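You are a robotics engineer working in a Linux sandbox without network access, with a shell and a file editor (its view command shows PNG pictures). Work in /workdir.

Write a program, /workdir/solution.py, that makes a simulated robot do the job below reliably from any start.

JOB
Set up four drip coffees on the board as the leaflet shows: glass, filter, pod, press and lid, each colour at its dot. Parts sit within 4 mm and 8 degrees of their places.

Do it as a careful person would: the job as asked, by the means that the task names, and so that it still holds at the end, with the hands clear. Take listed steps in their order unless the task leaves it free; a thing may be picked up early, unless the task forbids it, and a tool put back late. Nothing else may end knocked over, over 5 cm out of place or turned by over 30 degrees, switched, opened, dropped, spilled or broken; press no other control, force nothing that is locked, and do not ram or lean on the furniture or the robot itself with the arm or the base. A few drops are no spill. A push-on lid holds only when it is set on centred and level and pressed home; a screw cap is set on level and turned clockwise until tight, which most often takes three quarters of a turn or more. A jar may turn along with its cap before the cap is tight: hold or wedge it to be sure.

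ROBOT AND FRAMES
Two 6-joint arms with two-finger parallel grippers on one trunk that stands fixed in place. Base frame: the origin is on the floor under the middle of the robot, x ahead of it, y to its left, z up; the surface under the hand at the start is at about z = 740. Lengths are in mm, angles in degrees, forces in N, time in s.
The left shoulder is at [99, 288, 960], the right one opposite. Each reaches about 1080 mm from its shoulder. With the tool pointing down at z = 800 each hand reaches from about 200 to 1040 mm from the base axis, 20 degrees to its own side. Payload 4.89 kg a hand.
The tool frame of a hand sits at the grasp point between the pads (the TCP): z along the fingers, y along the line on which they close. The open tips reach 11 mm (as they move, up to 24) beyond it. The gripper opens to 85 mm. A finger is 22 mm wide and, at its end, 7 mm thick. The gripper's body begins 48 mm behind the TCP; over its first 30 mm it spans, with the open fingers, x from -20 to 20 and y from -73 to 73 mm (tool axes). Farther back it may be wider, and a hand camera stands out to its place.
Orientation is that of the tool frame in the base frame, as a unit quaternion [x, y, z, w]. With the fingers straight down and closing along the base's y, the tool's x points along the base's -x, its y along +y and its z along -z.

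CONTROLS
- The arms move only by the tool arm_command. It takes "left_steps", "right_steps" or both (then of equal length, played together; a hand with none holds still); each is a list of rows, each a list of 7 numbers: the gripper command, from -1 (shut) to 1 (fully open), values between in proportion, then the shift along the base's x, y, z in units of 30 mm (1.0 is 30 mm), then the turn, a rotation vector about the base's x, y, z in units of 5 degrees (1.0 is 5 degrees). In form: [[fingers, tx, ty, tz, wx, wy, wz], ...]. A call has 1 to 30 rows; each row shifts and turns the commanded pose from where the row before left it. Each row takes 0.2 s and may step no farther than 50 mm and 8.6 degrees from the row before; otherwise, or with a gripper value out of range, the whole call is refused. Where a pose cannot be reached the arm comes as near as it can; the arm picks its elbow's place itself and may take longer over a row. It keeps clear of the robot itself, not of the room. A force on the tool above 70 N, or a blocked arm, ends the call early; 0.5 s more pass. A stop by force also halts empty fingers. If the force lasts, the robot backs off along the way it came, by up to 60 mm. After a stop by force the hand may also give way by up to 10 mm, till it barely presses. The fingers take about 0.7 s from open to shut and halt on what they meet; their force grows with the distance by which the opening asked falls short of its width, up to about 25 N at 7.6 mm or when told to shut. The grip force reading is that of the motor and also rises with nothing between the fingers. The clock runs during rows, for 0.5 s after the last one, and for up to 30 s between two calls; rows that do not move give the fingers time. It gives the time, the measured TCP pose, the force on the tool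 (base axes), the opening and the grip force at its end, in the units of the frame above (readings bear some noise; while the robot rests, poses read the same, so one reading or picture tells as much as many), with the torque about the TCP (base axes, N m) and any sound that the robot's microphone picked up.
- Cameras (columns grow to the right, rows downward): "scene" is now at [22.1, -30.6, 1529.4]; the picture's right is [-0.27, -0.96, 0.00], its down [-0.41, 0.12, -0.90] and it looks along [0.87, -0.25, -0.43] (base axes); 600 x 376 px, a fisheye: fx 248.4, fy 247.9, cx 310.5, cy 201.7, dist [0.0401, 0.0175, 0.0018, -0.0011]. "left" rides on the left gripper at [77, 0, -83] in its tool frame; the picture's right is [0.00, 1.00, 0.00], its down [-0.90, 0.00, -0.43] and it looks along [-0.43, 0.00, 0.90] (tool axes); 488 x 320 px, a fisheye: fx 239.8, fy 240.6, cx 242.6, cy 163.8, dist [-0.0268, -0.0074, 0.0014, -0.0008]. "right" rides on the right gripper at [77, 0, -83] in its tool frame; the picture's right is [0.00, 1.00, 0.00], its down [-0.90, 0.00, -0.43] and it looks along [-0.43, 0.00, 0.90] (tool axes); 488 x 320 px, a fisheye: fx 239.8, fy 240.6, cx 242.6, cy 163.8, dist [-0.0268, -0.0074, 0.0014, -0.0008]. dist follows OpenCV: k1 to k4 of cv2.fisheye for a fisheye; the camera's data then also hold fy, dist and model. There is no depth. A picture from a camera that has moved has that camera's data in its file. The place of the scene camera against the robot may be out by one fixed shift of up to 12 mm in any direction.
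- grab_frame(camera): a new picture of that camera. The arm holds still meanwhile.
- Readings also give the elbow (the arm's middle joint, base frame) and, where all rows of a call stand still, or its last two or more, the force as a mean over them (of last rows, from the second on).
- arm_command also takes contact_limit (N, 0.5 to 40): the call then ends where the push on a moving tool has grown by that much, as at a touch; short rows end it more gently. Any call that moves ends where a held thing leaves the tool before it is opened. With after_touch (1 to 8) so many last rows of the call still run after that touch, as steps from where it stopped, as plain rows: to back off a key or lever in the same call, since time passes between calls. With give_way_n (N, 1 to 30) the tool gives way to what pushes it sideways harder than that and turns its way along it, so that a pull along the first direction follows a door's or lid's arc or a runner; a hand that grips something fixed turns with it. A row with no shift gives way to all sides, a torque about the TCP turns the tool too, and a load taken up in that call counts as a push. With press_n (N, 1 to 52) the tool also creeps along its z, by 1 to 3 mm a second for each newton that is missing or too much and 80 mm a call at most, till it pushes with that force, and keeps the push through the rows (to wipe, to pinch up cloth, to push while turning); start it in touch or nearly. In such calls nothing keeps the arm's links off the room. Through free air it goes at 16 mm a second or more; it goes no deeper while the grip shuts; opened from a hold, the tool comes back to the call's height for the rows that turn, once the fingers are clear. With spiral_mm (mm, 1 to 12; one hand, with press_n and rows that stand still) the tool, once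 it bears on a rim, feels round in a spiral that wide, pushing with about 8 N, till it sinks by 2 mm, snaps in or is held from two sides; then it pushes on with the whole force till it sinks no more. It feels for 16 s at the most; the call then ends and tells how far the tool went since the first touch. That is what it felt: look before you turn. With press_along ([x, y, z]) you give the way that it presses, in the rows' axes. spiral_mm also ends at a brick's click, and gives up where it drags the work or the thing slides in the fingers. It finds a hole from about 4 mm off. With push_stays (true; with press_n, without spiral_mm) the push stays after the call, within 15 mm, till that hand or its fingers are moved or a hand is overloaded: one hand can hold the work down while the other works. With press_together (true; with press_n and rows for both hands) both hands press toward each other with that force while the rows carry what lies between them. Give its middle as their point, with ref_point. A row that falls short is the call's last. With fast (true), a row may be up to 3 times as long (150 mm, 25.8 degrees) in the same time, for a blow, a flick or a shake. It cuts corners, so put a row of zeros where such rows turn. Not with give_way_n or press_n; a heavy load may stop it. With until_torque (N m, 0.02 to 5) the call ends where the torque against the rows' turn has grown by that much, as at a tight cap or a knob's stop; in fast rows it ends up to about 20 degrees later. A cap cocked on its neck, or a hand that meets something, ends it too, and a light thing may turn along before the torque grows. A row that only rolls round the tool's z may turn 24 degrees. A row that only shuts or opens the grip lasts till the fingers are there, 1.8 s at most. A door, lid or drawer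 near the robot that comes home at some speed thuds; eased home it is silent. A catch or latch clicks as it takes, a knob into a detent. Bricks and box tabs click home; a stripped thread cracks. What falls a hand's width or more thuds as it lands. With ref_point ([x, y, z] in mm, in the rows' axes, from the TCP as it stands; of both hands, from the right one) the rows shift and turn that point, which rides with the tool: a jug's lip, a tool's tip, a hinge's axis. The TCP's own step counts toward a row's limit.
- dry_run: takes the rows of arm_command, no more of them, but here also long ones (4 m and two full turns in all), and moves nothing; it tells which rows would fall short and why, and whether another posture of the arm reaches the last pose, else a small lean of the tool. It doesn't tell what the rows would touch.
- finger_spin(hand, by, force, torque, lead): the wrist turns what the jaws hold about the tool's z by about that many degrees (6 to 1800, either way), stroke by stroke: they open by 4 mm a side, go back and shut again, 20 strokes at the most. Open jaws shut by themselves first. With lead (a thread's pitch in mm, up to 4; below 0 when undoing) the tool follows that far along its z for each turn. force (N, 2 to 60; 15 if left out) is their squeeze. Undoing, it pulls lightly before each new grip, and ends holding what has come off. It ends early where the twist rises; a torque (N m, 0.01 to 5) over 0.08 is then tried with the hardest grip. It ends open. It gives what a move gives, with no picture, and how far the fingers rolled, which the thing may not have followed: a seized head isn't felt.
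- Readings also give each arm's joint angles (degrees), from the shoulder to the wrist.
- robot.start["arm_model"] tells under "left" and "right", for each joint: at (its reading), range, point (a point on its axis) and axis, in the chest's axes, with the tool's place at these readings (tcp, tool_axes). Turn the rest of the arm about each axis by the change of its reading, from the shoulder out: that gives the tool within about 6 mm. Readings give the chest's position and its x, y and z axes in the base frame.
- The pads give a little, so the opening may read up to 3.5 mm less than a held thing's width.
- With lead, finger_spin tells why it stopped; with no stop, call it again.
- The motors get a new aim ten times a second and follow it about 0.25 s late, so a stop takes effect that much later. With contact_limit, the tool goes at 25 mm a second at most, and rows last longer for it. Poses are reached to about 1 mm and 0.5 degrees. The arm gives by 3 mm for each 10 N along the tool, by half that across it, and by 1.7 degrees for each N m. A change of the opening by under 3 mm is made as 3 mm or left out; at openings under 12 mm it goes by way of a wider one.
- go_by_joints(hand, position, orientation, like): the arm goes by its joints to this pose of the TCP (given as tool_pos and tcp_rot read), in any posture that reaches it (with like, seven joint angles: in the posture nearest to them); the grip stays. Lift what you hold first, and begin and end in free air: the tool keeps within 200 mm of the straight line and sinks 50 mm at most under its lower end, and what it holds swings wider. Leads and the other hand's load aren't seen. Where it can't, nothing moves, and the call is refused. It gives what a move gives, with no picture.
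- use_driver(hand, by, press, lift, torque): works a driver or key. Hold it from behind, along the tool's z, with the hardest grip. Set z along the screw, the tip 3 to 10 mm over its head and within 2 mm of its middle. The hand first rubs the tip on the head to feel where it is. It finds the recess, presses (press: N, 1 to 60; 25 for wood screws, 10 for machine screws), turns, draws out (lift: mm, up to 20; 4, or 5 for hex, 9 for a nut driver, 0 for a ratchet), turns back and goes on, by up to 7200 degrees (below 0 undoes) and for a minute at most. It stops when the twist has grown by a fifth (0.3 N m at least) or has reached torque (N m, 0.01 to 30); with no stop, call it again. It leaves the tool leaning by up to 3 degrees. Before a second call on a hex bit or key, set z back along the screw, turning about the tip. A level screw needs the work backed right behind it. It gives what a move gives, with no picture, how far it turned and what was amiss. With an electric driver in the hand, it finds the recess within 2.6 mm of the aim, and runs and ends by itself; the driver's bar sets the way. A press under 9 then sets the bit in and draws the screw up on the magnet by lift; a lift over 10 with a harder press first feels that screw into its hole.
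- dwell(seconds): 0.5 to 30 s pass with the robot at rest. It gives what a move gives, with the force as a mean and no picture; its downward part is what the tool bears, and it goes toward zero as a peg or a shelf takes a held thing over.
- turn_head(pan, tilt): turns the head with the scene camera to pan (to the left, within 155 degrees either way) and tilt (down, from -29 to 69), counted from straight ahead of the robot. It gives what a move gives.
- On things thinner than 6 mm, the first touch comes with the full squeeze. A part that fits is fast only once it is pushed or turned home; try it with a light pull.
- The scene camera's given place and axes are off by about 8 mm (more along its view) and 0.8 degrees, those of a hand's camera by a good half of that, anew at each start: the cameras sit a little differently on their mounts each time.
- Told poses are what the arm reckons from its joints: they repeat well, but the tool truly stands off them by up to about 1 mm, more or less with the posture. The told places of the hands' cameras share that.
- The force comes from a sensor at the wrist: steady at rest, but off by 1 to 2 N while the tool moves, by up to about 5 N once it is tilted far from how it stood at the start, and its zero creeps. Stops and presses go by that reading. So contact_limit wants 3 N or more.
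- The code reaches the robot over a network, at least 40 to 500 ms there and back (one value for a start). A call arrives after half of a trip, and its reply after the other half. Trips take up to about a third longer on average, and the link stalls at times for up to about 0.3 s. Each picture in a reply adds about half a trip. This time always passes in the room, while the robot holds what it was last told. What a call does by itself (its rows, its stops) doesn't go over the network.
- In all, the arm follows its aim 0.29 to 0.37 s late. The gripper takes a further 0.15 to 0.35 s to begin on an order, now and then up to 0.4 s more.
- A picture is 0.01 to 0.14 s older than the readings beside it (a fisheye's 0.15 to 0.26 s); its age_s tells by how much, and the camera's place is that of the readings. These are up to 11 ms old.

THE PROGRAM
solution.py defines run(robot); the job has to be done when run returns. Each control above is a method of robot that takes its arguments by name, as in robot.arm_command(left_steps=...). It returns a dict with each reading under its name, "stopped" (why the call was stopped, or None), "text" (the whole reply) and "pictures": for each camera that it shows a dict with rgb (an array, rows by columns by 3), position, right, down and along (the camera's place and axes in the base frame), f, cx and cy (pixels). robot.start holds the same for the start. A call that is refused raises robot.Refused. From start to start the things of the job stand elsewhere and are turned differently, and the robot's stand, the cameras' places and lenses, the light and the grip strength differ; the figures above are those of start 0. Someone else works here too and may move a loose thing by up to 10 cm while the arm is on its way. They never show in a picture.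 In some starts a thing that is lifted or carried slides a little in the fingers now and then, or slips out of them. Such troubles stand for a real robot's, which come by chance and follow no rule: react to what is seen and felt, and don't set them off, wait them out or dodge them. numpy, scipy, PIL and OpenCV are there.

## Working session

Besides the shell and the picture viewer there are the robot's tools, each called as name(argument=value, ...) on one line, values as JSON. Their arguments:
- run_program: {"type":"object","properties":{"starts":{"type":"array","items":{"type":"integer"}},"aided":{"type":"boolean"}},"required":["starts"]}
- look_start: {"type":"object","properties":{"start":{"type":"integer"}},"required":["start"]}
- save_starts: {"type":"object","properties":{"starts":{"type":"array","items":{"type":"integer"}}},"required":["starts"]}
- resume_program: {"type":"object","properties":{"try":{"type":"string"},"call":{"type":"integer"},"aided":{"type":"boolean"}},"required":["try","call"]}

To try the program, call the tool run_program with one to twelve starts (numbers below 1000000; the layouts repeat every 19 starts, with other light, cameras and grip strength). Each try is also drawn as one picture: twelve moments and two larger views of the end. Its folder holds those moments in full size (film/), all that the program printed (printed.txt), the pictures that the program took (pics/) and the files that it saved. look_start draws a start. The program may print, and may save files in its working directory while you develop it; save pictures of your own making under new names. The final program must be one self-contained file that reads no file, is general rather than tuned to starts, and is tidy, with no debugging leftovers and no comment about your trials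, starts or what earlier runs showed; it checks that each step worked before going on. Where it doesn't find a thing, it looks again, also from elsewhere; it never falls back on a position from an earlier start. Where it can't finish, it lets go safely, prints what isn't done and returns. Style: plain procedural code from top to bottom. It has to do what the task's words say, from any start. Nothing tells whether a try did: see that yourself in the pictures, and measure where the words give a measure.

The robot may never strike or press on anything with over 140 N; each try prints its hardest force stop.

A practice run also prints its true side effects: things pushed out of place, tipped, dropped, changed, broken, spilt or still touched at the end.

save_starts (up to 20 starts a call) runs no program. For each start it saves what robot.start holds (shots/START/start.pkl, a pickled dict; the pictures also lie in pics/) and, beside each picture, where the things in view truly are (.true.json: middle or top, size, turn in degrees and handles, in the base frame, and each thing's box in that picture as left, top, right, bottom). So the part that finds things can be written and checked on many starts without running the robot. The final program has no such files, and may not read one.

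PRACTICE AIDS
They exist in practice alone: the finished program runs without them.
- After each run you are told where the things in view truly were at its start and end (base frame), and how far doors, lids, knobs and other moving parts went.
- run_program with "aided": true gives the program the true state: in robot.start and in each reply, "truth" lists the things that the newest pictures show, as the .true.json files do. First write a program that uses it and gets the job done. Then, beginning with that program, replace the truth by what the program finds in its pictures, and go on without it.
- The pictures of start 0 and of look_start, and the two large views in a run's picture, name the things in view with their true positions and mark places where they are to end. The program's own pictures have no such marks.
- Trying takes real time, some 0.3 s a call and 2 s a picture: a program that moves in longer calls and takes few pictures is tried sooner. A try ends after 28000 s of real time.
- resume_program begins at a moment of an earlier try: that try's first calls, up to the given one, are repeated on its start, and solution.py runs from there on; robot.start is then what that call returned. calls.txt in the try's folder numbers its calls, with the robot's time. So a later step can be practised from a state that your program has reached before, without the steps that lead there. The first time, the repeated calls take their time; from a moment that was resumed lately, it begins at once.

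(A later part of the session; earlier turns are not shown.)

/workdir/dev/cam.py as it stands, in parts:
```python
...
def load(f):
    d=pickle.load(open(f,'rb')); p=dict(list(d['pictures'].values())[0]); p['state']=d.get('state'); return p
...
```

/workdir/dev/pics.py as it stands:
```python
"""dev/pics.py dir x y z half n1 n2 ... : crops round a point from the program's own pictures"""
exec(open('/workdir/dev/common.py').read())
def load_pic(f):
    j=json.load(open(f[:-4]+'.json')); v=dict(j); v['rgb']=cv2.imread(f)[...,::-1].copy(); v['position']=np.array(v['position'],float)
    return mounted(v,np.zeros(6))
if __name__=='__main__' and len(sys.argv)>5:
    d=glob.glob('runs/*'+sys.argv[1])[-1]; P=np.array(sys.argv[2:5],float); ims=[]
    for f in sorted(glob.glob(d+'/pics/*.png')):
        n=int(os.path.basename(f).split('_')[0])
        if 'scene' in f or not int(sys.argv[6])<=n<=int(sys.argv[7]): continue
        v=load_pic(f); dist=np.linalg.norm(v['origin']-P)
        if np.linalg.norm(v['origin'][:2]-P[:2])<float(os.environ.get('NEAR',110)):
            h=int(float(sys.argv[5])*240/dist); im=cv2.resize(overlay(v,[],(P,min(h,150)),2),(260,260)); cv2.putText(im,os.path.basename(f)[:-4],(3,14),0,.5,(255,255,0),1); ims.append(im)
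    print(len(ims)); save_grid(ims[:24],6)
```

run_program(starts=[205,206,207,208,209,210,211,212,213,214,215,216])

```text
start 205: the program ran to its end; ended at 719 s after 421 calls; force stops 0; side effects: none; picture: runs/026_start205/film.png
truly, at the start (base frame, mm): coffee glass middle [813.0, 132.0, 783.0], turned 178.0 degrees; drip filter middle [674.0, -327.0, 771.0], turned -74.0 degrees; coffee pod middle [567.0, 379.0, 749.0], turned -21.0 degrees; filter press middle [518.0, 2.0, 756.0], turned -92.0 degrees; filter lid middle [560.0, -391.0, 754.0], turned -115.0 degrees; coffee glass middle [793.0, -300.0, 783.0], turned 19.0 degrees; drip filter middle [625.0, 223.0, 771.0], turned -80.0 degrees; coffee pod middle [510.0, 268.0, 749.0], turned -119.0 degrees; filter press middle [464.0, -93.0, 756.0], turned -97.0 degrees; filter lid middle [437.0, -315.0, 754.0], turned 27.0 degrees; coffee glass middle [782.0, 254.0, 783.0], turned -37.0 degrees; drip filter middle [676.0, -537.0, 771.0], turned -100.0 degrees; coffee pod middle [457.0, 185.0, 749.0], turned -169.0 degrees; filter press middle [477.0, -172.0, 756.0], turned -83.0 degrees; filter lid middle [804.0, 1.0, 754.0], turned 51.0 degrees; coffee glass middle [908.0, -354.0, 783.0], turned -26.0 degrees
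truly, at the end (base frame, mm): coffee glass middle [652.0, -1.0, 801.0], turned 155.0 degrees; drip filter middle [653.0, 97.0, 867.0], turned -37.0 degrees; filter lid middle [653.0, 97.0, 906.0], turned -70.0 degrees; coffee glass middle [653.0, -196.0, 801.0], turned 57.0 degrees; drip filter middle [652.0, -2.0, 867.0], turned -104.0 degrees; filter lid middle [652.0, -2.0, 906.0], turned 57.0 degrees; coffee glass middle [652.0, 97.0, 801.0], turned -75.0 degrees; drip filter middle [652.0, -99.0, 867.0], turned -48.0 degrees; filter lid middle [651.0, -99.0, 906.0], turned 51.0 degrees; coffee glass middle [653.0, -99.0, 801.0], turned -4.0 degrees; drip filter middle [654.0, -195.0, 867.0], turned -153.0 degrees; filter lid middle [655.0, -195.0, 906.0], turned -80.0 degrees

start 206: the program ran to its end; ended at 886 s after 462 calls; force stops 0; side effects: none; picture: runs/026_start206/film.png
truly, at the start (base frame, mm): coffee glass middle [871.0, 228.0, 783.0], turned -76.0 degrees; drip filter middle [721.0, -235.0, 771.0], turned -88.0 degrees; coffee pod middle [539.0, 454.0, 749.0], turned 147.0 degrees; filter press middle [545.0, 105.0, 756.0], turned -90.0 degrees; filter lid middle [528.0, -363.0, 754.0], turned -102.0 degrees; coffee glass middle [846.0, -200.0, 783.0], turned 75.0 degrees; drip filter middle [806.0, 346.0, 771.0], turned -59.0 degrees; coffee pod middle [637.0, 402.0, 749.0], turned -58.0 degrees; filter press middle [581.0, 28.0, 756.0], turned 95.0 degrees; filter lid middle [570.0, -246.0, 754.0], turned -167.0 degrees; coffee glass middle [882.0, 489.0, 783.0], turned 140.0 degrees; drip filter middle [727.0, -347.0, 771.0], turned -102.0 degrees; coffee pod middle [606.0, 303.0, 749.0], turned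 -94.0 degrees; filter press middle [545.0, -64.0, 756.0], turned 151.0 degrees; filter lid middle [856.0, 111.0, 754.0], turned 101.0 degrees; coffee glass middle [881.0, -290.0, 783.0], turned -109.0 degrees
truly, at the end (base frame, mm): coffee glass middle [702.0, 99.0, 801.0], turned -107.0 degrees; drip filter middle [703.0, 197.0, 867.0], turned -58.0 degrees; filter lid middle [704.0, 198.0, 906.0], turned -57.0 degrees; coffee glass middle [704.0, 1.0, 801.0], turned 105.0 degrees; drip filter middle [703.0, 99.0, 867.0], turned -96.0 degrees; filter lid middle [704.0, 100.0, 906.0], turned -145.0 degrees; coffee glass middle [703.0, 197.0, 801.0], turned 118.0 degrees; drip filter middle [704.0, 1.0, 867.0], turned -65.0 degrees; filter lid middle [704.0, 1.0, 906.0], turned 101.0 degrees; coffee glass middle [702.0, -97.0, 801.0], turned -72.0 degrees; drip filter middle [703.0, -96.0, 867.0], turned 9.0 degrees; filter lid middle [704.0, -96.0, 906.0], turned -21.0 degrees

start 207: the program ran to its end; ended at 791 s after 456 calls; force stops 0; side effects: none; picture: runs/026_start207/film.png
truly, at the start (base frame, mm): coffee glass middle [874.0, 126.0, 783.0], turned -87.0 degrees; drip filter middle [706.0, -389.0, 771.0], turned 104.0 degrees; coffee pod middle [599.0, 348.0, 749.0], turned -92.0 degrees; filter press middle [611.0, -55.0, 756.0], turned 61.0 degrees; filter lid middle [601.0, -518.0, 754.0], turned -76.0 degrees; coffee glass middle [819.0, -365.0, 783.0], turned -140.0 degrees; drip filter middle [733.0, 191.0, 771.0], turned -85.0 degrees; coffee pod middle [626.0, 257.0, 749.0], turned -173.0 degrees; filter press middle [595.0, -128.0, 756.0], turned -90.0 degrees; filter lid middle [606.0, -431.0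, 754.0], turned -179.0 degrees; coffee glass middle [857.0, 251.0, 783.0], turned 37.0 degrees; drip filter middle [748.0, -518.0, 771.0], turned -72.0 degrees; coffee pod middle [641.0, 145.0, 749.0], turned -97.0 degrees; filter press middle [584.0, -214.0, 756.0], turned 45.0 degrees; filter lid middle [920.0, -2.0, 754.0], turned 82.0 degrees; coffee glass middle [860.0, -465.0, 783.0], turned -4.0 degrees
truly, at the end (base frame, mm): coffee glass middle [753.0, -52.0, 801.0], turned -95.0 degrees; drip filter middle [753.0, 47.0, 867.0], turned 134.0 degrees; filter lid middle [753.0, 48.0, 906.0], turned -31.0 degrees; coffee glass middle [753.0, -246.0, 801.0], turned -95.0 degrees; drip filter middle [753.0, -51.0, 867.0], turned -115.0 degrees; filter lid middle [753.0, -51.0, 906.0], turned -149.0 degrees; coffee glass middle [753.0, 46.0, 801.0], turned -1.0 degrees; drip filter middle [753.0, -148.0, 867.0], turned -20.0 degrees; filter lid middle [752.0, -148.0, 906.0], turned 104.0 degrees; coffee glass middle [753.0, -149.0, 801.0], turned 31.0 degrees; drip filter middle [753.0, -247.0, 867.0], turned 99.0 degrees; filter lid middle [752.0, -246.0, 906.0], turned 43.0 degrees

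start 208: the program ran to its end; ended at 726 s after 433 calls; force stops 0; side effects: none; picture: runs/026_start208/film.png
truly, at the start (base frame, mm): coffee glass middle [747.0, 330.0, 783.0], turned 57.0 degrees; drip filter middle [648.0, -305.0, 771.0], turned -79.0 degrees; coffee pod middle [496.0, 393.0, 749.0], turned 103.0 degrees; filter press middle [439.0, -7.0, 756.0], turned 158.0 degrees; filter lid middle [564.0, -517.0, 754.0], turned 131.0 degrees; coffee glass middle [829.0, -304.0, 783.0], turned -138.0 degrees; drip filter middle [617.0, 291.0, 771.0], turned -99.0 degrees; coffee pod middle [482.0, 307.0, 749.0], turned 116.0 degrees; filter press middle [526.0, 1.0, 756.0], turned 92.0 degrees; filter lid middle [517.0, -361.0, 754.0], turned -101.0 degrees; coffee glass middle [868.0, 371.0, 783.0], turned -5.0 degrees; drip filter middle [698.0, -463.0, 771.0], turned -164.0 degrees; coffee pod middle [541.0, 175.0, 749.0], turned -76.0 degrees; filter press middle [510.0, -117.0, 756.0], turned 92.0 degrees; filter lid middle [798.0, 66.0, 754.0], turned 108.0 degrees; coffee glass middle [864.0, -429.0, 783.0], turned 171.0 degrees
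truly, at the end (base frame, mm): coffee glass middle [653.0, 147.0, 801.0], turned 20.0 degrees; drip filter middle [654.0, 147.0, 867.0], turned -40.0 degrees; filter lid middle [655.0, 148.0, 906.0], turned -169.0 degrees; coffee glass middle [653.0, -48.0, 801.0], turned -100.0 degrees; drip filter middle [653.0, 49.0, 867.0], turned -129.0 degrees; filter lid middle [654.0, 50.0, 906.0], turned -63.0 degrees; coffee glass middle [652.0, 48.0, 801.0], turned -35.0 degrees; drip filter middle [654.0, -48.0, 867.0], turned -119.0 degrees; filter lid middle [653.0, -48.0, 906.0], turned 93.0 degrees; coffee glass middle [653.0, -147.0, 801.0], turned -166.0 degrees; drip filter middle [654.0, -147.0, 867.0], turned -99.0 degrees; filter lid middle [654.0, -147.0, 906.0], turned 48.0 degrees

start 209: the program ran to its end; ended at 723 s after 424 calls; force stops 0; side effects: none; picture: runs/026_start209/film.png
truly, at the start (base frame, mm): coffee glass middle [882.0, 275.0, 783.0], turned 144.0 degrees; drip filter middle [861.0, -234.0, 771.0], turned -81.0 degrees; coffee pod middle [843.0, 485.0, 749.0], turned -130.0 degrees; filter press middle [607.0, 85.0, 756.0], turned 148.0 degrees; filter lid middle [613.0, -355.0, 754.0], turned -68.0 degrees; coffee glass middle [870.0, -136.0, 783.0], turned -85.0 degrees; drip filter middle [721.0, 338.0, 771.0], turned -80.0 degrees; coffee pod middle [596.0, 392.0, 749.0], turned -109.0 degrees; filter press middle [604.0, 6.0, 756.0], turned -170.0 degrees; filter lid middle [709.0, -308.0, 754.0], turned 175.0 degrees; coffee glass middle [973.0, 445.0, 783.0], turned 47.0 degrees; drip filter middle [807.0, -346.0, 771.0], turned -96.0 degrees; coffee pod middle [578.0, 306.0, 749.0], turned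 110.0 degrees; filter press middle [595.0, -61.0, 756.0], turned -90.0 degrees; filter lid middle [887.0, 72.0, 754.0], turned -180.0 degrees; coffee glass middle [971.0, -368.0, 783.0], turned -93.0 degrees
truly, at the end (base frame, mm): coffee glass middle [752.0, 98.0, 801.0], turned 106.0 degrees; drip filter middle [754.0, 197.0, 867.0], turned -43.0 degrees; filter lid middle [755.0, 197.0, 906.0], turned -23.0 degrees; coffee glass middle [753.0, 1.0, 801.0], turned -65.0 degrees; drip filter middle [753.0, 99.0, 867.0], turned -117.0 degrees; filter lid middle [754.0, 98.0, 906.0], turned -154.0 degrees; coffee glass middle [753.0, 196.0, 801.0], turned 33.0 degrees; drip filter middle [754.0, 1.0, 867.0], turned -59.0 degrees; filter lid middle [753.0, 2.0, 906.0], turned -150.0 degrees; coffee glass middle [753.0, -97.0, 801.0], turned -78.0 degrees; drip filter middle [753.0, -97.0, 867.0], turned -134.0 degrees; filter lid middle [754.0, -98.0, 906.0], turned 35.0 degrees

start 210: the program ran to its end; ended at 837 s after 426 calls; force stops 0; side effects: none; picture: runs/026_start210/film.png
truly, at the start (base frame, mm): coffee glass middle [930.0, 212.0, 783.0], turned 148.0 degrees; drip filter middle [781.0, -294.0, 771.0], turned -68.0 degrees; coffee pod middle [730.0, 398.0, 749.0], turned 115.0 degrees; filter press middle [659.0, 48.0, 756.0], turned -96.0 degrees; filter lid middle [711.0, -413.0, 754.0], turned -64.0 degrees; coffee glass middle [921.0, -230.0, 783.0], turned -61.0 degrees; drip filter middle [744.0, 284.0, 771.0], turned -91.0 degrees; coffee pod middle [635.0, 321.0, 749.0], turned 81.0 degrees; filter press middle [641.0, -35.0, 756.0], turned -91.0 degrees; filter lid middle [655.0, -289.0, 754.0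], turned -106.0 degrees; coffee glass middle [914.0, 438.0, 783.0], turned 16.0 degrees; drip filter middle [900.0, -478.0, 771.0], turned -118.0 degrees; coffee pod middle [651.0, 225.0, 749.0], turned 63.0 degrees; filter press middle [676.0, -114.0, 756.0], turned -66.0 degrees; filter lid middle [914.0, 83.0, 754.0], turned 133.0 degrees; coffee glass middle [979.0, -341.0, 783.0], turned -150.0 degrees
truly, at the end (base frame, mm): coffee glass middle [804.0, 48.0, 801.0], turned 140.0 degrees; drip filter middle [804.0, 148.0, 867.0], turned -38.0 degrees; filter lid middle [805.0, 148.0, 906.0], turned -19.0 degrees; coffee glass middle [803.0, -49.0, 801.0], turned -23.0 degrees; drip filter middle [803.0, 48.0, 867.0], turned -121.0 degrees; filter lid middle [804.0, 48.0, 906.0], turned -81.0 degrees; coffee glass middle [804.0, 147.0, 801.0], turned -21.0 degrees; drip filter middle [804.0, -50.0, 867.0], turned -65.0 degrees; filter lid middle [803.0, -50.0, 906.0], turned -174.0 degrees; coffee glass middle [804.0, -147.0, 801.0], turned -142.0 degrees; drip filter middle [804.0, -147.0, 867.0], turned -120.0 degrees; filter lid middle [805.0, -148.0, 906.0], turned 46.0 degrees

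start 211: the program ran to its end; ended at 764 s after 451 calls; force stops 0; side effects: none; picture: runs/026_start211/film.png
truly, at the start (base frame, mm): coffee glass middle [877.0, 301.0, 783.0], turned 127.0 degrees; drip filter middle [818.0, -249.0, 771.0], turned 105.0 degrees; coffee pod middle [582.0, 496.0, 749.0], turned -173.0 degrees; filter press middle [560.0, 126.0, 756.0], turned 93.0 degrees; filter lid middle [706.0, -245.0, 754.0], turned 58.0 degrees; coffee glass middle [849.0, -132.0, 783.0], turned -91.0 degrees; drip filter middle [738.0, 331.0, 771.0], turned -81.0 degrees; coffee pod middle [594.0, 375.0, 749.0], turned -88.0 degrees; filter press middle [536.0, 46.0, 756.0], turned -67.0 degrees; filter lid middle [592.0, -253.0, 754.0], turned -43.0 degrees; coffee glass middle [799.0, 438.0, 783.0], turned 123.0 degrees; drip filter middle [727.0, -407.0, 771.0], turned 16.0 degrees; coffee pod middle [585.0, 274.0, 749.0], turned -24.0 degrees; filter press middle [570.0, -79.0, 756.0], turned -119.0 degrees; filter lid middle [860.0, 126.0, 754.0], turned 69.0 degrees; coffee glass middle [925.0, -291.0, 783.0], turned 162.0 degrees
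truly, at the end (base frame, mm): coffee glass middle [702.0, 99.0, 801.0], turned 89.0 degrees; drip filter middle [704.0, 196.0, 867.0], turned 142.0 degrees; filter lid middle [704.0, 197.0, 906.0], turned 96.0 degrees; coffee glass middle [703.0, 2.0, 801.0], turned -61.0 degrees; drip filter middle [702.0, 98.0, 867.0], turned -118.0 degrees; filter lid middle [702.0, 99.0, 906.0], turned -13.0 degrees; coffee glass middle [703.0, 197.0, 801.0], turned 70.0 degrees; drip filter middle [703.0, 2.0, 867.0], turned 66.0 degrees; filter lid middle [703.0, 1.0, 906.0], turned 62.0 degrees; coffee glass middle [703.0, -97.0, 801.0], turned 176.0 degrees; drip filter middle [703.0, -98.0, 867.0], turned -135.0 degrees; filter lid middle [703.0, -97.0, 906.0], turned 55.0 degrees

start 212: the program ran to its end; ended at 762 s after 467 calls; force stops 0; side effects: none; picture: runs/026_start212/film.png
truly, at the start (base frame, mm): coffee glass middle [796.0, 233.0, 783.0], turned 178.0 degrees; drip filter middle [686.0, -436.0, 771.0], turned -28.0 degrees; coffee pod middle [515.0, 296.0, 749.0], turned -18.0 degrees; filter press middle [562.0, -44.0, 756.0], turned 127.0 degrees; filter lid middle [533.0, -509.0, 754.0], turned 98.0 degrees; coffee glass middle [954.0, -372.0, 783.0], turned 17.0 degrees; drip filter middle [675.0, 191.0, 771.0], turned 170.0 degrees; coffee pod middle [586.0, 179.0, 749.0], turned -95.0 degrees; filter press middle [536.0, -133.0, 756.0], turned 6.0 degrees; filter lid middle [575.0, -394.0, 754.0], turned -75.0 degrees; coffee glass middle [912.0, 234.0, 783.0], turned -143.0 degrees; drip filter middle [699.0, -593.0, 771.0], turned -173.0 degrees; coffee pod middle [507.0, 145.0, 749.0], turned 169.0 degrees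; filter press middle [533.0, -211.0, 756.0], turned 98.0 degrees; filter lid middle [833.0, -119.0, 754.0], turned -75.0 degrees; coffee glass middle [875.0, -532.0, 783.0], turned -40.0 degrees
truly, at the end (base frame, mm): coffee glass middle [702.0, 46.0, 801.0], turned 148.0 degrees; drip filter middle [703.0, 47.0, 867.0], turned 18.0 degrees; filter lid middle [703.0, 48.0, 906.0], turned 155.0 degrees; coffee glass middle [704.0, -148.0, 801.0], turned 39.0 degrees; drip filter middle [703.0, -52.0, 867.0], turned 150.0 degrees; filter lid middle [704.0, -51.0, 906.0], turned -38.0 degrees; coffee glass middle [702.0, -52.0, 801.0], turned -174.0 degrees; drip filter middle [704.0, -147.0, 867.0], turned -116.0 degrees; filter lid middle [704.0, -148.0, 906.0], turned -105.0 degrees; coffee glass middle [703.0, -246.0, 801.0], turned 5.0 degrees; drip filter middle [703.0, -247.0, 867.0], turned 126.0 degrees; filter lid middle [702.0, -248.0, 906.0], turned 61.0 degrees

start 213: the program ran to its end; ended at 786 s after 431 calls; force stops 0; side effects: none; picture: runs/026_start213/film.png
truly, at the start (base frame, mm): coffee glass middle [895.0, 237.0, 783.0], turned -54.0 degrees; drip filter middle [586.0, -298.0, 771.0], turned 4.0 degrees; coffee pod middle [494.0, 463.0, 749.0], turned -129.0 degrees; filter press middle [480.0, 55.0, 756.0], turned -76.0 degrees; filter lid middle [545.0, -508.0, 754.0], turned 42.0 degrees; coffee glass middle [836.0, -194.0, 783.0], turned -99.0 degrees; drip filter middle [675.0, 286.0, 771.0], turned -163.0 degrees; coffee pod middle [537.0, 326.0, 749.0], turned -1.0 degrees; filter press middle [534.0, -27.0, 756.0], turned -70.0 degrees; filter lid middle [481.0, -312.0, 754.0], turned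 76.0 degrees; coffee glass middle [829.0, 435.0, 783.0], turned 79.0 degrees; drip filter middle [654.0, -436.0, 771.0], turned -19.0 degrees; coffee pod middle [491.0, 251.0, 749.0], turned -101.0 degrees; filter press middle [513.0, -120.0, 756.0], turned -87.0 degrees; filter lid middle [829.0, 127.0, 754.0], turned 91.0 degrees; coffee glass middle [816.0, -367.0, 783.0], turned 13.0 degrees
truly, at the end (base frame, mm): coffee glass middle [653.0, 49.0, 801.0], turned -69.0 degrees; drip filter middle [654.0, 147.0, 867.0], turned 41.0 degrees; filter lid middle [653.0, 147.0, 906.0], turned 102.0 degrees; coffee glass middle [653.0, -49.0, 801.0], turned -68.0 degrees; drip filter middle [652.0, 49.0, 867.0], turned 167.0 degrees; filter lid middle [653.0, 49.0, 906.0], turned 108.0 degrees; coffee glass middle [653.0, 147.0, 801.0], turned 38.0 degrees; drip filter middle [654.0, -49.0, 867.0], turned 27.0 degrees; filter lid middle [653.0, -48.0, 906.0], turned 76.0 degrees; coffee glass middle [654.0, -147.0, 801.0], turned 39.0 degrees; drip filter middle [653.0, -147.0, 867.0], turned -36.0 degrees; filter lid middle [653.0, -148.0, 906.0], turned 51.0 degrees

start 214: the program ran to its end; ended at 741 s after 459 calls; force stops 0; side effects: none; picture: runs/026_start214/film.png
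truly, at the start (base frame, mm): coffee glass middle [798.0, 138.0, 783.0], turned 82.0 degrees; drip filter middle [633.0, -422.0, 771.0], turned -107.0 degrees; coffee pod middle [610.0, 396.0, 749.0], turned -57.0 degrees; filter press middle [488.0, -36.0, 756.0], turned -104.0 degrees; filter lid middle [479.0, -497.0, 754.0], turned -85.0 degrees; coffee glass middle [831.0, -364.0, 783.0], turned -11.0 degrees; drip filter middle [664.0, 194.0, 771.0], turned -69.0 degrees; coffee pod middle [550.0, 280.0, 749.0], turned -22.0 degrees; filter press middle [472.0, -122.0, 756.0], turned -94.0 degrees; filter lid middle [503.0, -387.0, 754.0], turned -39.0 degrees; coffee glass middle [927.0, 285.0, 783.0], turned -149.0 degrees; drip filter middle [727.0, -615.0, 771.0], turned 165.0 degrees; coffee pod middle [485.0, 139.0, 749.0], turned -72.0 degrees; filter press middle [519.0, -200.0, 756.0], turned 113.0 degrees; filter lid middle [801.0, 8.0, 754.0], turned -87.0 degrees; coffee glass middle [970.0, -466.0, 783.0], turned -58.0 degrees
truly, at the end (base frame, mm): coffee glass middle [652.0, 46.0, 801.0], turned 52.0 degrees; drip filter middle [653.0, 47.0, 867.0], turned -61.0 degrees; filter lid middle [654.0, 48.0, 906.0], turned -25.0 degrees; coffee glass middle [652.0, -248.0, 801.0], turned 26.0 degrees; drip filter middle [653.0, -52.0, 867.0], turned -99.0 degrees; filter lid middle [653.0, -51.0, 906.0], turned -1.0 degrees; coffee glass middle [652.0, -52.0, 801.0], turned -180.0 degrees; drip filter middle [653.0, -149.0, 867.0], turned -134.0 degrees; filter lid middle [652.0, -149.0, 906.0], turned -80.0 degrees; coffee glass middle [652.0, -148.0, 801.0], turned -36.0 degrees; drip filter middle [652.0, -247.0, 867.0], turned -39.0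 degrees; filter lid middle [652.0, -248.0, 906.0], turned -72.0 degrees

start 215: the program ran to its end; ended at 1327 s after 630 calls; force stops 0; side effects: none; picture: runs/026_start215/film.png
truly, at the start (base frame, mm): coffee glass middle [766.0, 181.0, 783.0], turned 178.0 degrees; drip filter middle [710.0, -413.0, 771.0], turned 172.0 degrees; coffee pod middle [511.0, 380.0, 749.0], turned -89.0 degrees; filter press middle [500.0, 11.0, 756.0], turned -5.0 degrees; filter lid middle [601.0, -369.0, 754.0], turned -20.0 degrees; coffee glass middle [799.0, -296.0, 783.0], turned -30.0 degrees; drip filter middle [621.0, 224.0, 771.0], turned -92.0 degrees; coffee pod middle [496.0, 263.0, 749.0], turned -118.0 degrees; filter press middle [490.0, -81.0, 756.0], turned 17.0 degrees; filter lid middle [504.0, -390.0, 754.0], turned -91.0 degrees; coffee glass middle [841.0, 265.0, 783.0], turned -77.0 degrees; drip filter middle [663.0, -553.0, 771.0], turned -81.0 degrees; coffee pod middle [535.0, 168.0, 749.0], turned -86.0 degrees; filter press middle [510.0, -158.0, 756.0], turned -86.0 degrees; filter lid middle [790.0, 47.0, 754.0], turned 113.0 degrees; coffee glass middle [927.0, -401.0, 783.0], turned -145.0 degrees
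truly, at the end (base frame, mm): coffee glass middle [652.0, -2.0, 801.0], turned 45.0 degrees; drip filter middle [653.0, 96.0, 867.0], turned -176.0 degrees; filter lid middle [653.0, 97.0, 906.0], turned 18.0 degrees; coffee glass middle [653.0, -197.0, 801.0], turned 8.0 degrees; drip filter middle [652.0, -2.0, 867.0], turned -110.0 degrees; filter lid middle [652.0, -2.0, 906.0], turned 127.0 degrees; coffee glass middle [652.0, 97.0, 801.0], turned -91.0 degrees; drip filter middle [654.0, -99.0, 867.0], turned -26.0 degrees; filter lid middle [653.0, -99.0, 906.0], turned 83.0 degrees; coffee glass middle [653.0, -99.0, 801.0], turned -130.0 degrees; drip filter middle [654.0, -197.0, 867.0], turned -139.0 degrees; filter lid middle [653.0, -197.0, 906.0], turned -31.0 degrees

start 216: the program ran to its end; ended at 718 s after 430 calls; force stops 0; side effects: none; picture: runs/026_start216/film.png
truly, at the start (base frame, mm): coffee glass middle [783.0, 125.0, 783.0], turned 146.0 degrees; drip filter middle [693.0, -325.0, 771.0], turned -93.0 degrees; coffee pod middle [506.0, 391.0, 749.0], turned 160.0 degrees; filter press middle [510.0, 3.0, 756.0], turned -101.0 degrees; filter lid middle [482.0, -426.0, 754.0], turned -159.0 degrees; coffee glass middle [793.0, -289.0, 783.0], turned 151.0 degrees; drip filter middle [730.0, 232.0, 771.0], turned -97.0 degrees; coffee pod middle [486.0, 299.0, 749.0], turned -68.0 degrees; filter press middle [528.0, -84.0, 756.0], turned 44.0 degrees; filter lid middle [494.0, -325.0, 754.0], turned -94.0 degrees; coffee glass middle [728.0, 442.0, 783.0], turned -152.0 degrees; drip filter middle [673.0, -475.0, 771.0], turned -108.0 degrees; coffee pod middle [505.0, 164.0, 749.0], turned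 28.0 degrees; filter press middle [496.0, -168.0, 756.0], turned -94.0 degrees; filter lid middle [808.0, -31.0, 754.0], turned 118.0 degrees; coffee glass middle [780.0, -543.0, 783.0], turned -154.0 degrees
truly, at the end (base frame, mm): coffee glass middle [653.0, -1.0, 801.0], turned 123.0 degrees; drip filter middle [654.0, 98.0, 867.0], turned -62.0 degrees; filter lid middle [655.0, 98.0, 906.0], turned -107.0 degrees; coffee glass middle [653.0, -98.0, 801.0], turned -171.0 degrees; drip filter middle [654.0, -1.0, 867.0], turned -120.0 degrees; filter lid middle [655.0, 0.0, 906.0], turned -64.0 degrees; coffee glass middle [653.0, 97.0, 801.0], turned 179.0 degrees; drip filter middle [654.0, -99.0, 867.0], turned -63.0 degrees; filter lid middle [655.0, -98.0, 906.0], turned 118.0 degrees; coffee glass middle [653.0, -197.0, 801.0], turned -123.0 degrees; drip filter middle [653.0, -198.0, 867.0], turned -139.0 degrees; filter lid middle [654.0, -197.0, 906.0], turned 82.0 degrees
```

```bash
cd /workdir && cat src/*.py | diff - solution.py && diff solution.py runs/026_start205/solution.py && echo same; cat dev/proof.py; echo ----; cat dev/why.py; for d in runs/026_*; do echo $d $(ls $d/pics | wc -l) "$(cat $d/printed.txt)"; done
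```

```text
same
import sys; A=sys.argv[1:]; sys.argv=sys.argv[:1]
exec(open('/workdir/dev/pics.py').read())
BO={0:(753,50),1:(803,0),2:(703,50),3:(703,-100),4:(653,0),5:(653,-100),6:(653,-50),7:(653,-50),8:(653,0),9:(753,-50),10:(753,50),11:(653,-100),12:(653,0),13:(653,50),14:(653,-100),15:(653,-50),16:(703,50),17:(753,-100),18:(653,0)}
rows=[];ends=[]
for d in A:
    b=np.array([*BO[int(d[-3:])%19],0.]); L=[]
    for f in sorted(glob.glob(d+'/pics/*.png'),key=lambda f:int(os.path.basename(f).split('_')[0])):
        if 'scene' in f: continue
        j=json.load(open(f[:-4]+'.json')); r,dn,al=(np.array(j[k]) for k in('right','down','along'))
        ax=np.column_stack([-.9*dn-.43*al,r,-.43*dn+.9*al]); L.append((f,np.array(j['position'])-ax@CAMERA_AT,ax))
    row=[]
    for ring in ring_centres(b)[::-1]:
        near=[f for f,t,ax in L if t[2]<1060 and np.linalg.norm((t+ax[:,2]*(t[2]-900)/-ax[2,2])[:2]-ring)<35]
        for f in (near[-5],near[-3]):
            v=load_pic(f); P=np.append(ring,875.); im=cv2.resize(overlay(v,[],(P,int(40*240/np.linalg.norm(v['origin']-P))),1),(80,80))
            row.append(np.uint8(255*(im/255.)**.7))
    v=[load_pic(f) for f,_,_ in L[-2:]]; v=min(v,key=lambda v:abs(v['origin'][1]-b[1]))
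    g=np.stack(np.meshgrid(np.arange(b[0]+150,b[0]-75,-2.8)[:80],np.arange(b[1]+330,b[1]-330,-2.8),indexing='ij'),-1).astype(np.float32)
    im=sample(v['rgb'],plane_pixels(v,g,758.)).copy(); cv2.putText(im,d[-3:],(2,12),0,.45,(255,255,0))
    rows.append(np.hstack(row+[im[:,:236]]))
M=np.vstack(rows); cv2.imwrite('view/a.png',cv2.resize(M,None,fx=1.4,fy=1.4,interpolation=cv2.INTER_CUBIC)[...,::-1])
----
import sys; A=sys.argv[1:]; sys.argv=sys.argv[:1]
exec(open('/workdir/dev/pics.py').read())
ims=[]
for d in A:
    L=[]
    for f in sorted(glob.glob(d+'/pics/*.png'),key=lambda f:int(os.path.basename(f).split('_')[0])):
        if 'scene' in f: continue
        j=json.load(open(f[:-4]+'.json')); r,dn,al=(np.array(j[k]) for k in('right','down','along'))
        ax=np.column_stack([-.9*dn-.43*al,r,-.43*dn+.9*al]); L.append((f,np.array(j['position']),np.array(j['position'])-ax@CAMERA_AT))
    S=[i for i,(f,c,t) in enumerate(L) if np.linalg.norm(c-(500,460,1055))<8][1:-1]
    print(d[-3:],len(S),[(os.path.basename(L[i-1][0])[:3],L[i-1][2].round().astype(int).tolist()) for i in S])
    for i in S:
        pair=[]
        for k in (i-1,i+12):
            im=cv2.imread(L[k][0])[30:290,114:374,::-1]; im=cv2.resize(im,(150,150),interpolation=cv2.INTER_AREA); cv2.putText(im,d[-3:]+' '+os.path.basename(L[k][0])[:3],(2,12),0,.42,(255,255,0)); pair.append(im)
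        ims.append(np.hstack(pair+[np.zeros((150,8,3),np.uint8)]))
save_grid(ims,4)
runs/026_start205 230 
runs/026_start206 262 
runs/026_start207 262 
runs/026_start208 232 
runs/026_start209 230 
runs/026_start210 230 
runs/026_start211 260 
runs/026_start212 264 
runs/026_start213 232 
runs/026_start214 262 
runs/026_start215 356 
runs/026_start216 232 
```

```bash
cd /workdir && python3 dev/proof.py runs/026_* && cp view/a.png view/proof26.png && python3 dev/why.py runs/026_* && cp view/a.png view/why26.png
```

```text
205 0 []
206 1 [('323', [545, -61, 783])]
207 1 [('072', [870, -464, 811])]
208 0 []
209 0 []
210 0 []
211 1 [('172', [729, -408, 862])]
212 1 [('049', [954, -369, 814])]
213 0 []
214 1 [('320', [490, -35, 782])]
215 3 [('121', [765, 181, 811]), ('241', [652, 97, 958]), ('527', [506, -390, 779])]
216 0 []
```

View /workdir/view/proof26.png

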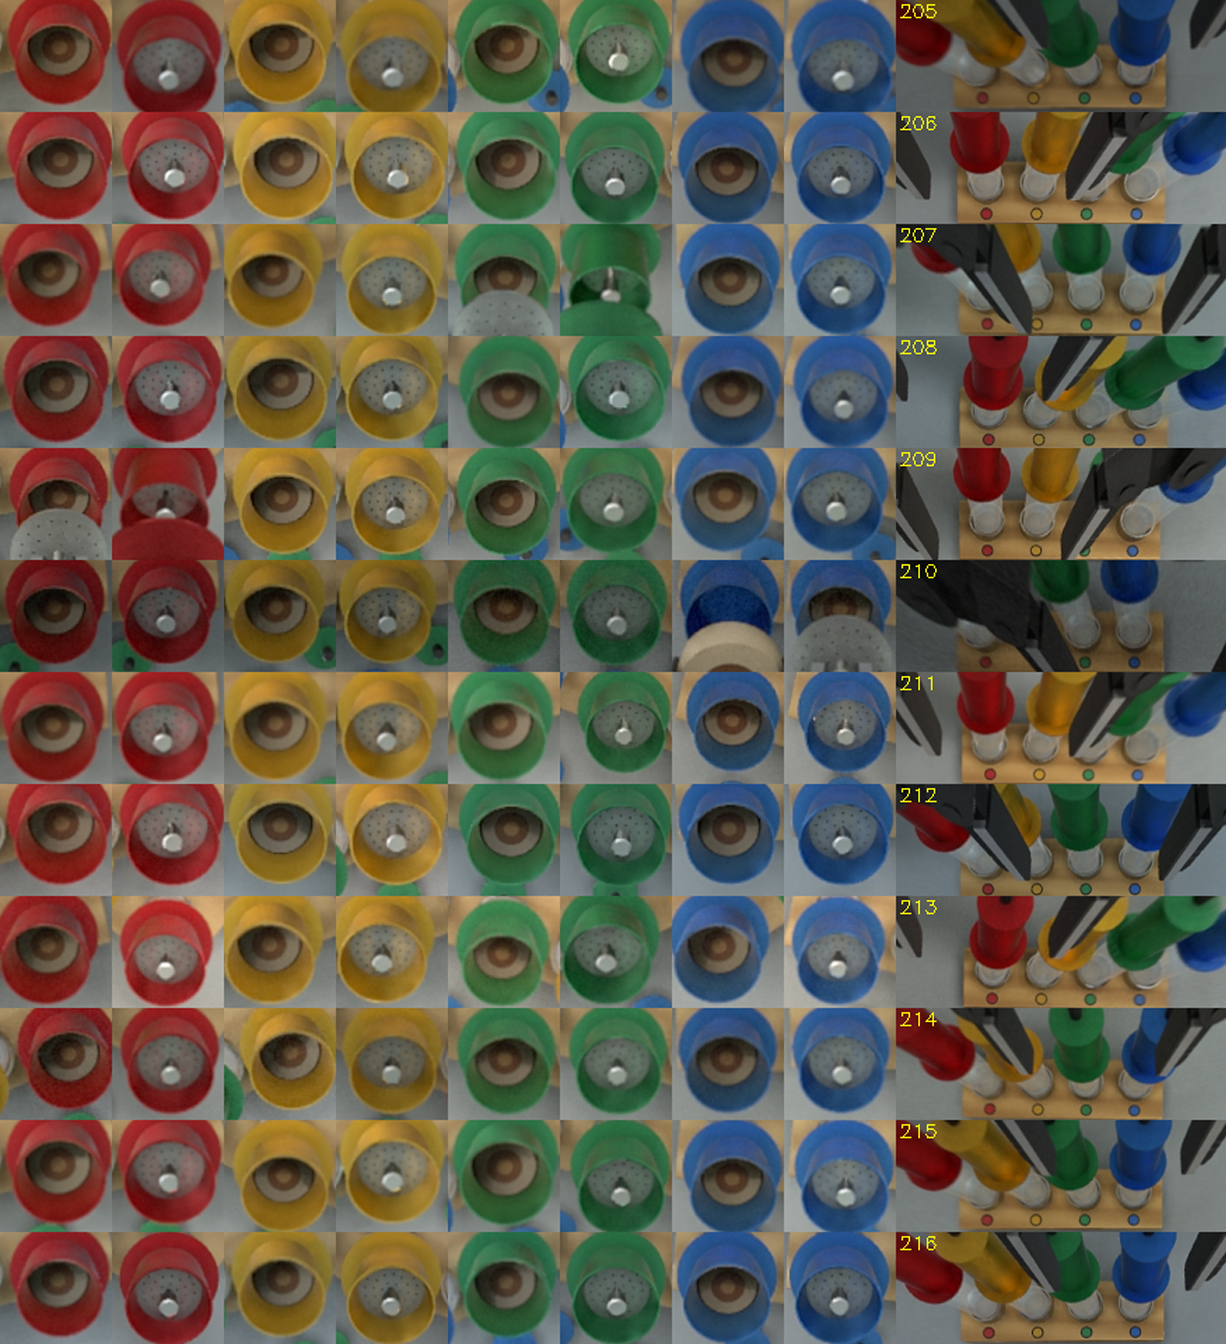

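View /workdir/view/why26.png

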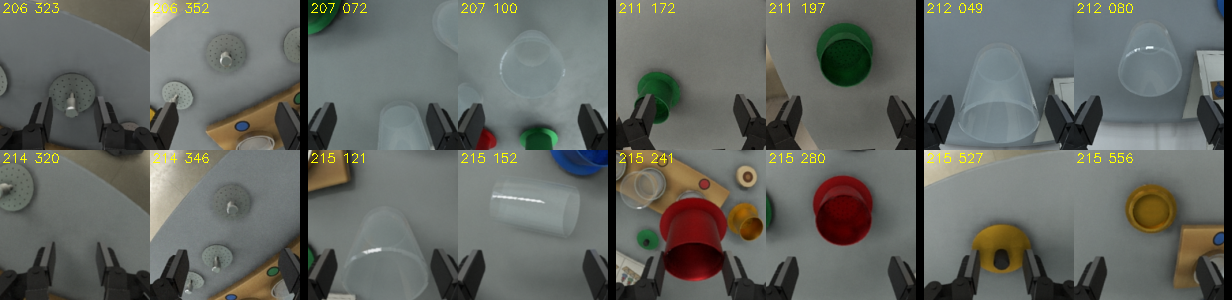

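```bash
cd /workdir && show(){ echo "== $1"; awk -v a=$2 -v b=$3 '{n=$1+0} n>=a && n<=b' runs/026_start$1/calls.txt | cut -c1-170; }; head -3 runs/026_start215/calls.txt | cut -c1-200; show 206 322 333; show 212 48 59; show 215 120 131; show 215 232 259; show 215 526 536
```

```text
1 1.7 s arm_command
2 2.4 s grab_frame
3 3.1 s grab_frame
== 206
322 619.7 s arm_command
323 620.1 s grab_frame
324 621.5 s arm_command
325 622.9 s arm_command
326 624.1 s arm_command
327 630.3 s arm_command
328 632.0 s arm_command
329 633.8 s arm_command
330 635.5 s arm_command
331 635.9 s grab_frame
332 638.2 s arm_command
333 642.2 s arm_command
== 212
48 75.7 s grab_frame
49 75.9 s grab_frame
50 77.5 s arm_command
51 77.6 s grab_frame
52 77.8 s grab_frame
53 79.2 s arm_command
54 79.2 s grab_frame
55 79.4 s grab_frame
56 81.6 s arm_command
57 81.7 s grab_frame
58 81.9 s grab_frame
59 83.3 s arm_command
== 215
120 251.9 s arm_command
121 253.8 s arm_command
122 254.2 s grab_frame
123 255.8 s arm_command
124 259.0 s arm_command
125 260.9 s arm_command
126 261.4 s grab_frame
127 265.3 s arm_command
128 271.6 s arm_command
129 273.7 s arm_command
130 274.2 s grab_frame
131 275.8 s arm_command
== 215
232 481.9 s arm_command
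233 482.4 s grab_frame
234 483.0 s grab_frame
235 495.8 s arm_command
236 498.4 s arm_command
237 504.0 s arm_command
238 504.4 s grab_frame
239 505.9 s arm_command
240 509.0 s arm_command
241 510.6 s arm_command
242 511.1 s grab_frame
243 515.4 s arm_command
244 518.0 s arm_command
245 518.4 s grab_frame
246 520.0 s arm_command
247 524.2 s arm_command
248 524.6 s grab_frame
249 527.1 s arm_command
250 529.6 s arm_command
251 533.1 s arm_command
252 533.6 s grab_frame
253 535.3 s arm_command
254 536.8 s arm_command
255 538.1 s arm_command
256 542.0 s arm_command
257 543.7 s arm_command
258 545.6 s arm_command
259 547.5 s arm_command
== 215
526 1114.0 s arm_command
527 1118.3 s arm_command
528 1118.8 s grab_frame
529 1120.3 s arm_command
530 1124.5 s arm_command
531 1124.9 s grab_frame
532 1127.7 s arm_command
533 1130.1 s arm_command
534 1131.9 s arm_command
535 1132.5 s grab_frame
536 1134.1 s arm_command
```

```bash
cd /workdir && python3 - <<'EOF'
import glob,os,cv2,json,numpy as np
def pics(s,a,b): return [f for f in sorted(glob.glob('runs/026_start%d/pics/*.png'%s)) if a<=int(os.path.basename(f)[:3])<=b and 'scene' not in f]
F=pics(215,225,252)
near=[f for f in pics(210,250,400) if np.linalg.norm(np.array(json.load(open(f[:-4]+'.json'))['position'])[:2]-(803,-147))<130]
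print([os.path.basename(f) for f in F],[os.path.basename(f) for f in near])
ims=[]
for f in F+near:
    im=cv2.resize(cv2.imread(f)[:,64:424],(300,267),interpolation=cv2.INTER_AREA); im=np.uint8(255*(im/255.)**.75); cv2.putText(im,f[14:17]+' '+os.path.basename(f)[:-4],(3,14),0,.5,(0,255,255)); ims.append(im)
while len(ims)%5: ims.append(ims[0]*0)
cv2.imwrite('view/a.png',np.vstack([np.hstack(ims[i:i+5]) for i in range(0,len(ims),5)]))
EOF
```

```text
['226_right.png', '231_right.png', '236_right.png', '241_right.png'] ['270_right.png', '279_right.png', '331_right.png', '339_right.png', '369_right.png', '377_right.png', '381_right.png', '384_right.png', '388_right.png', '396_right.png']
```

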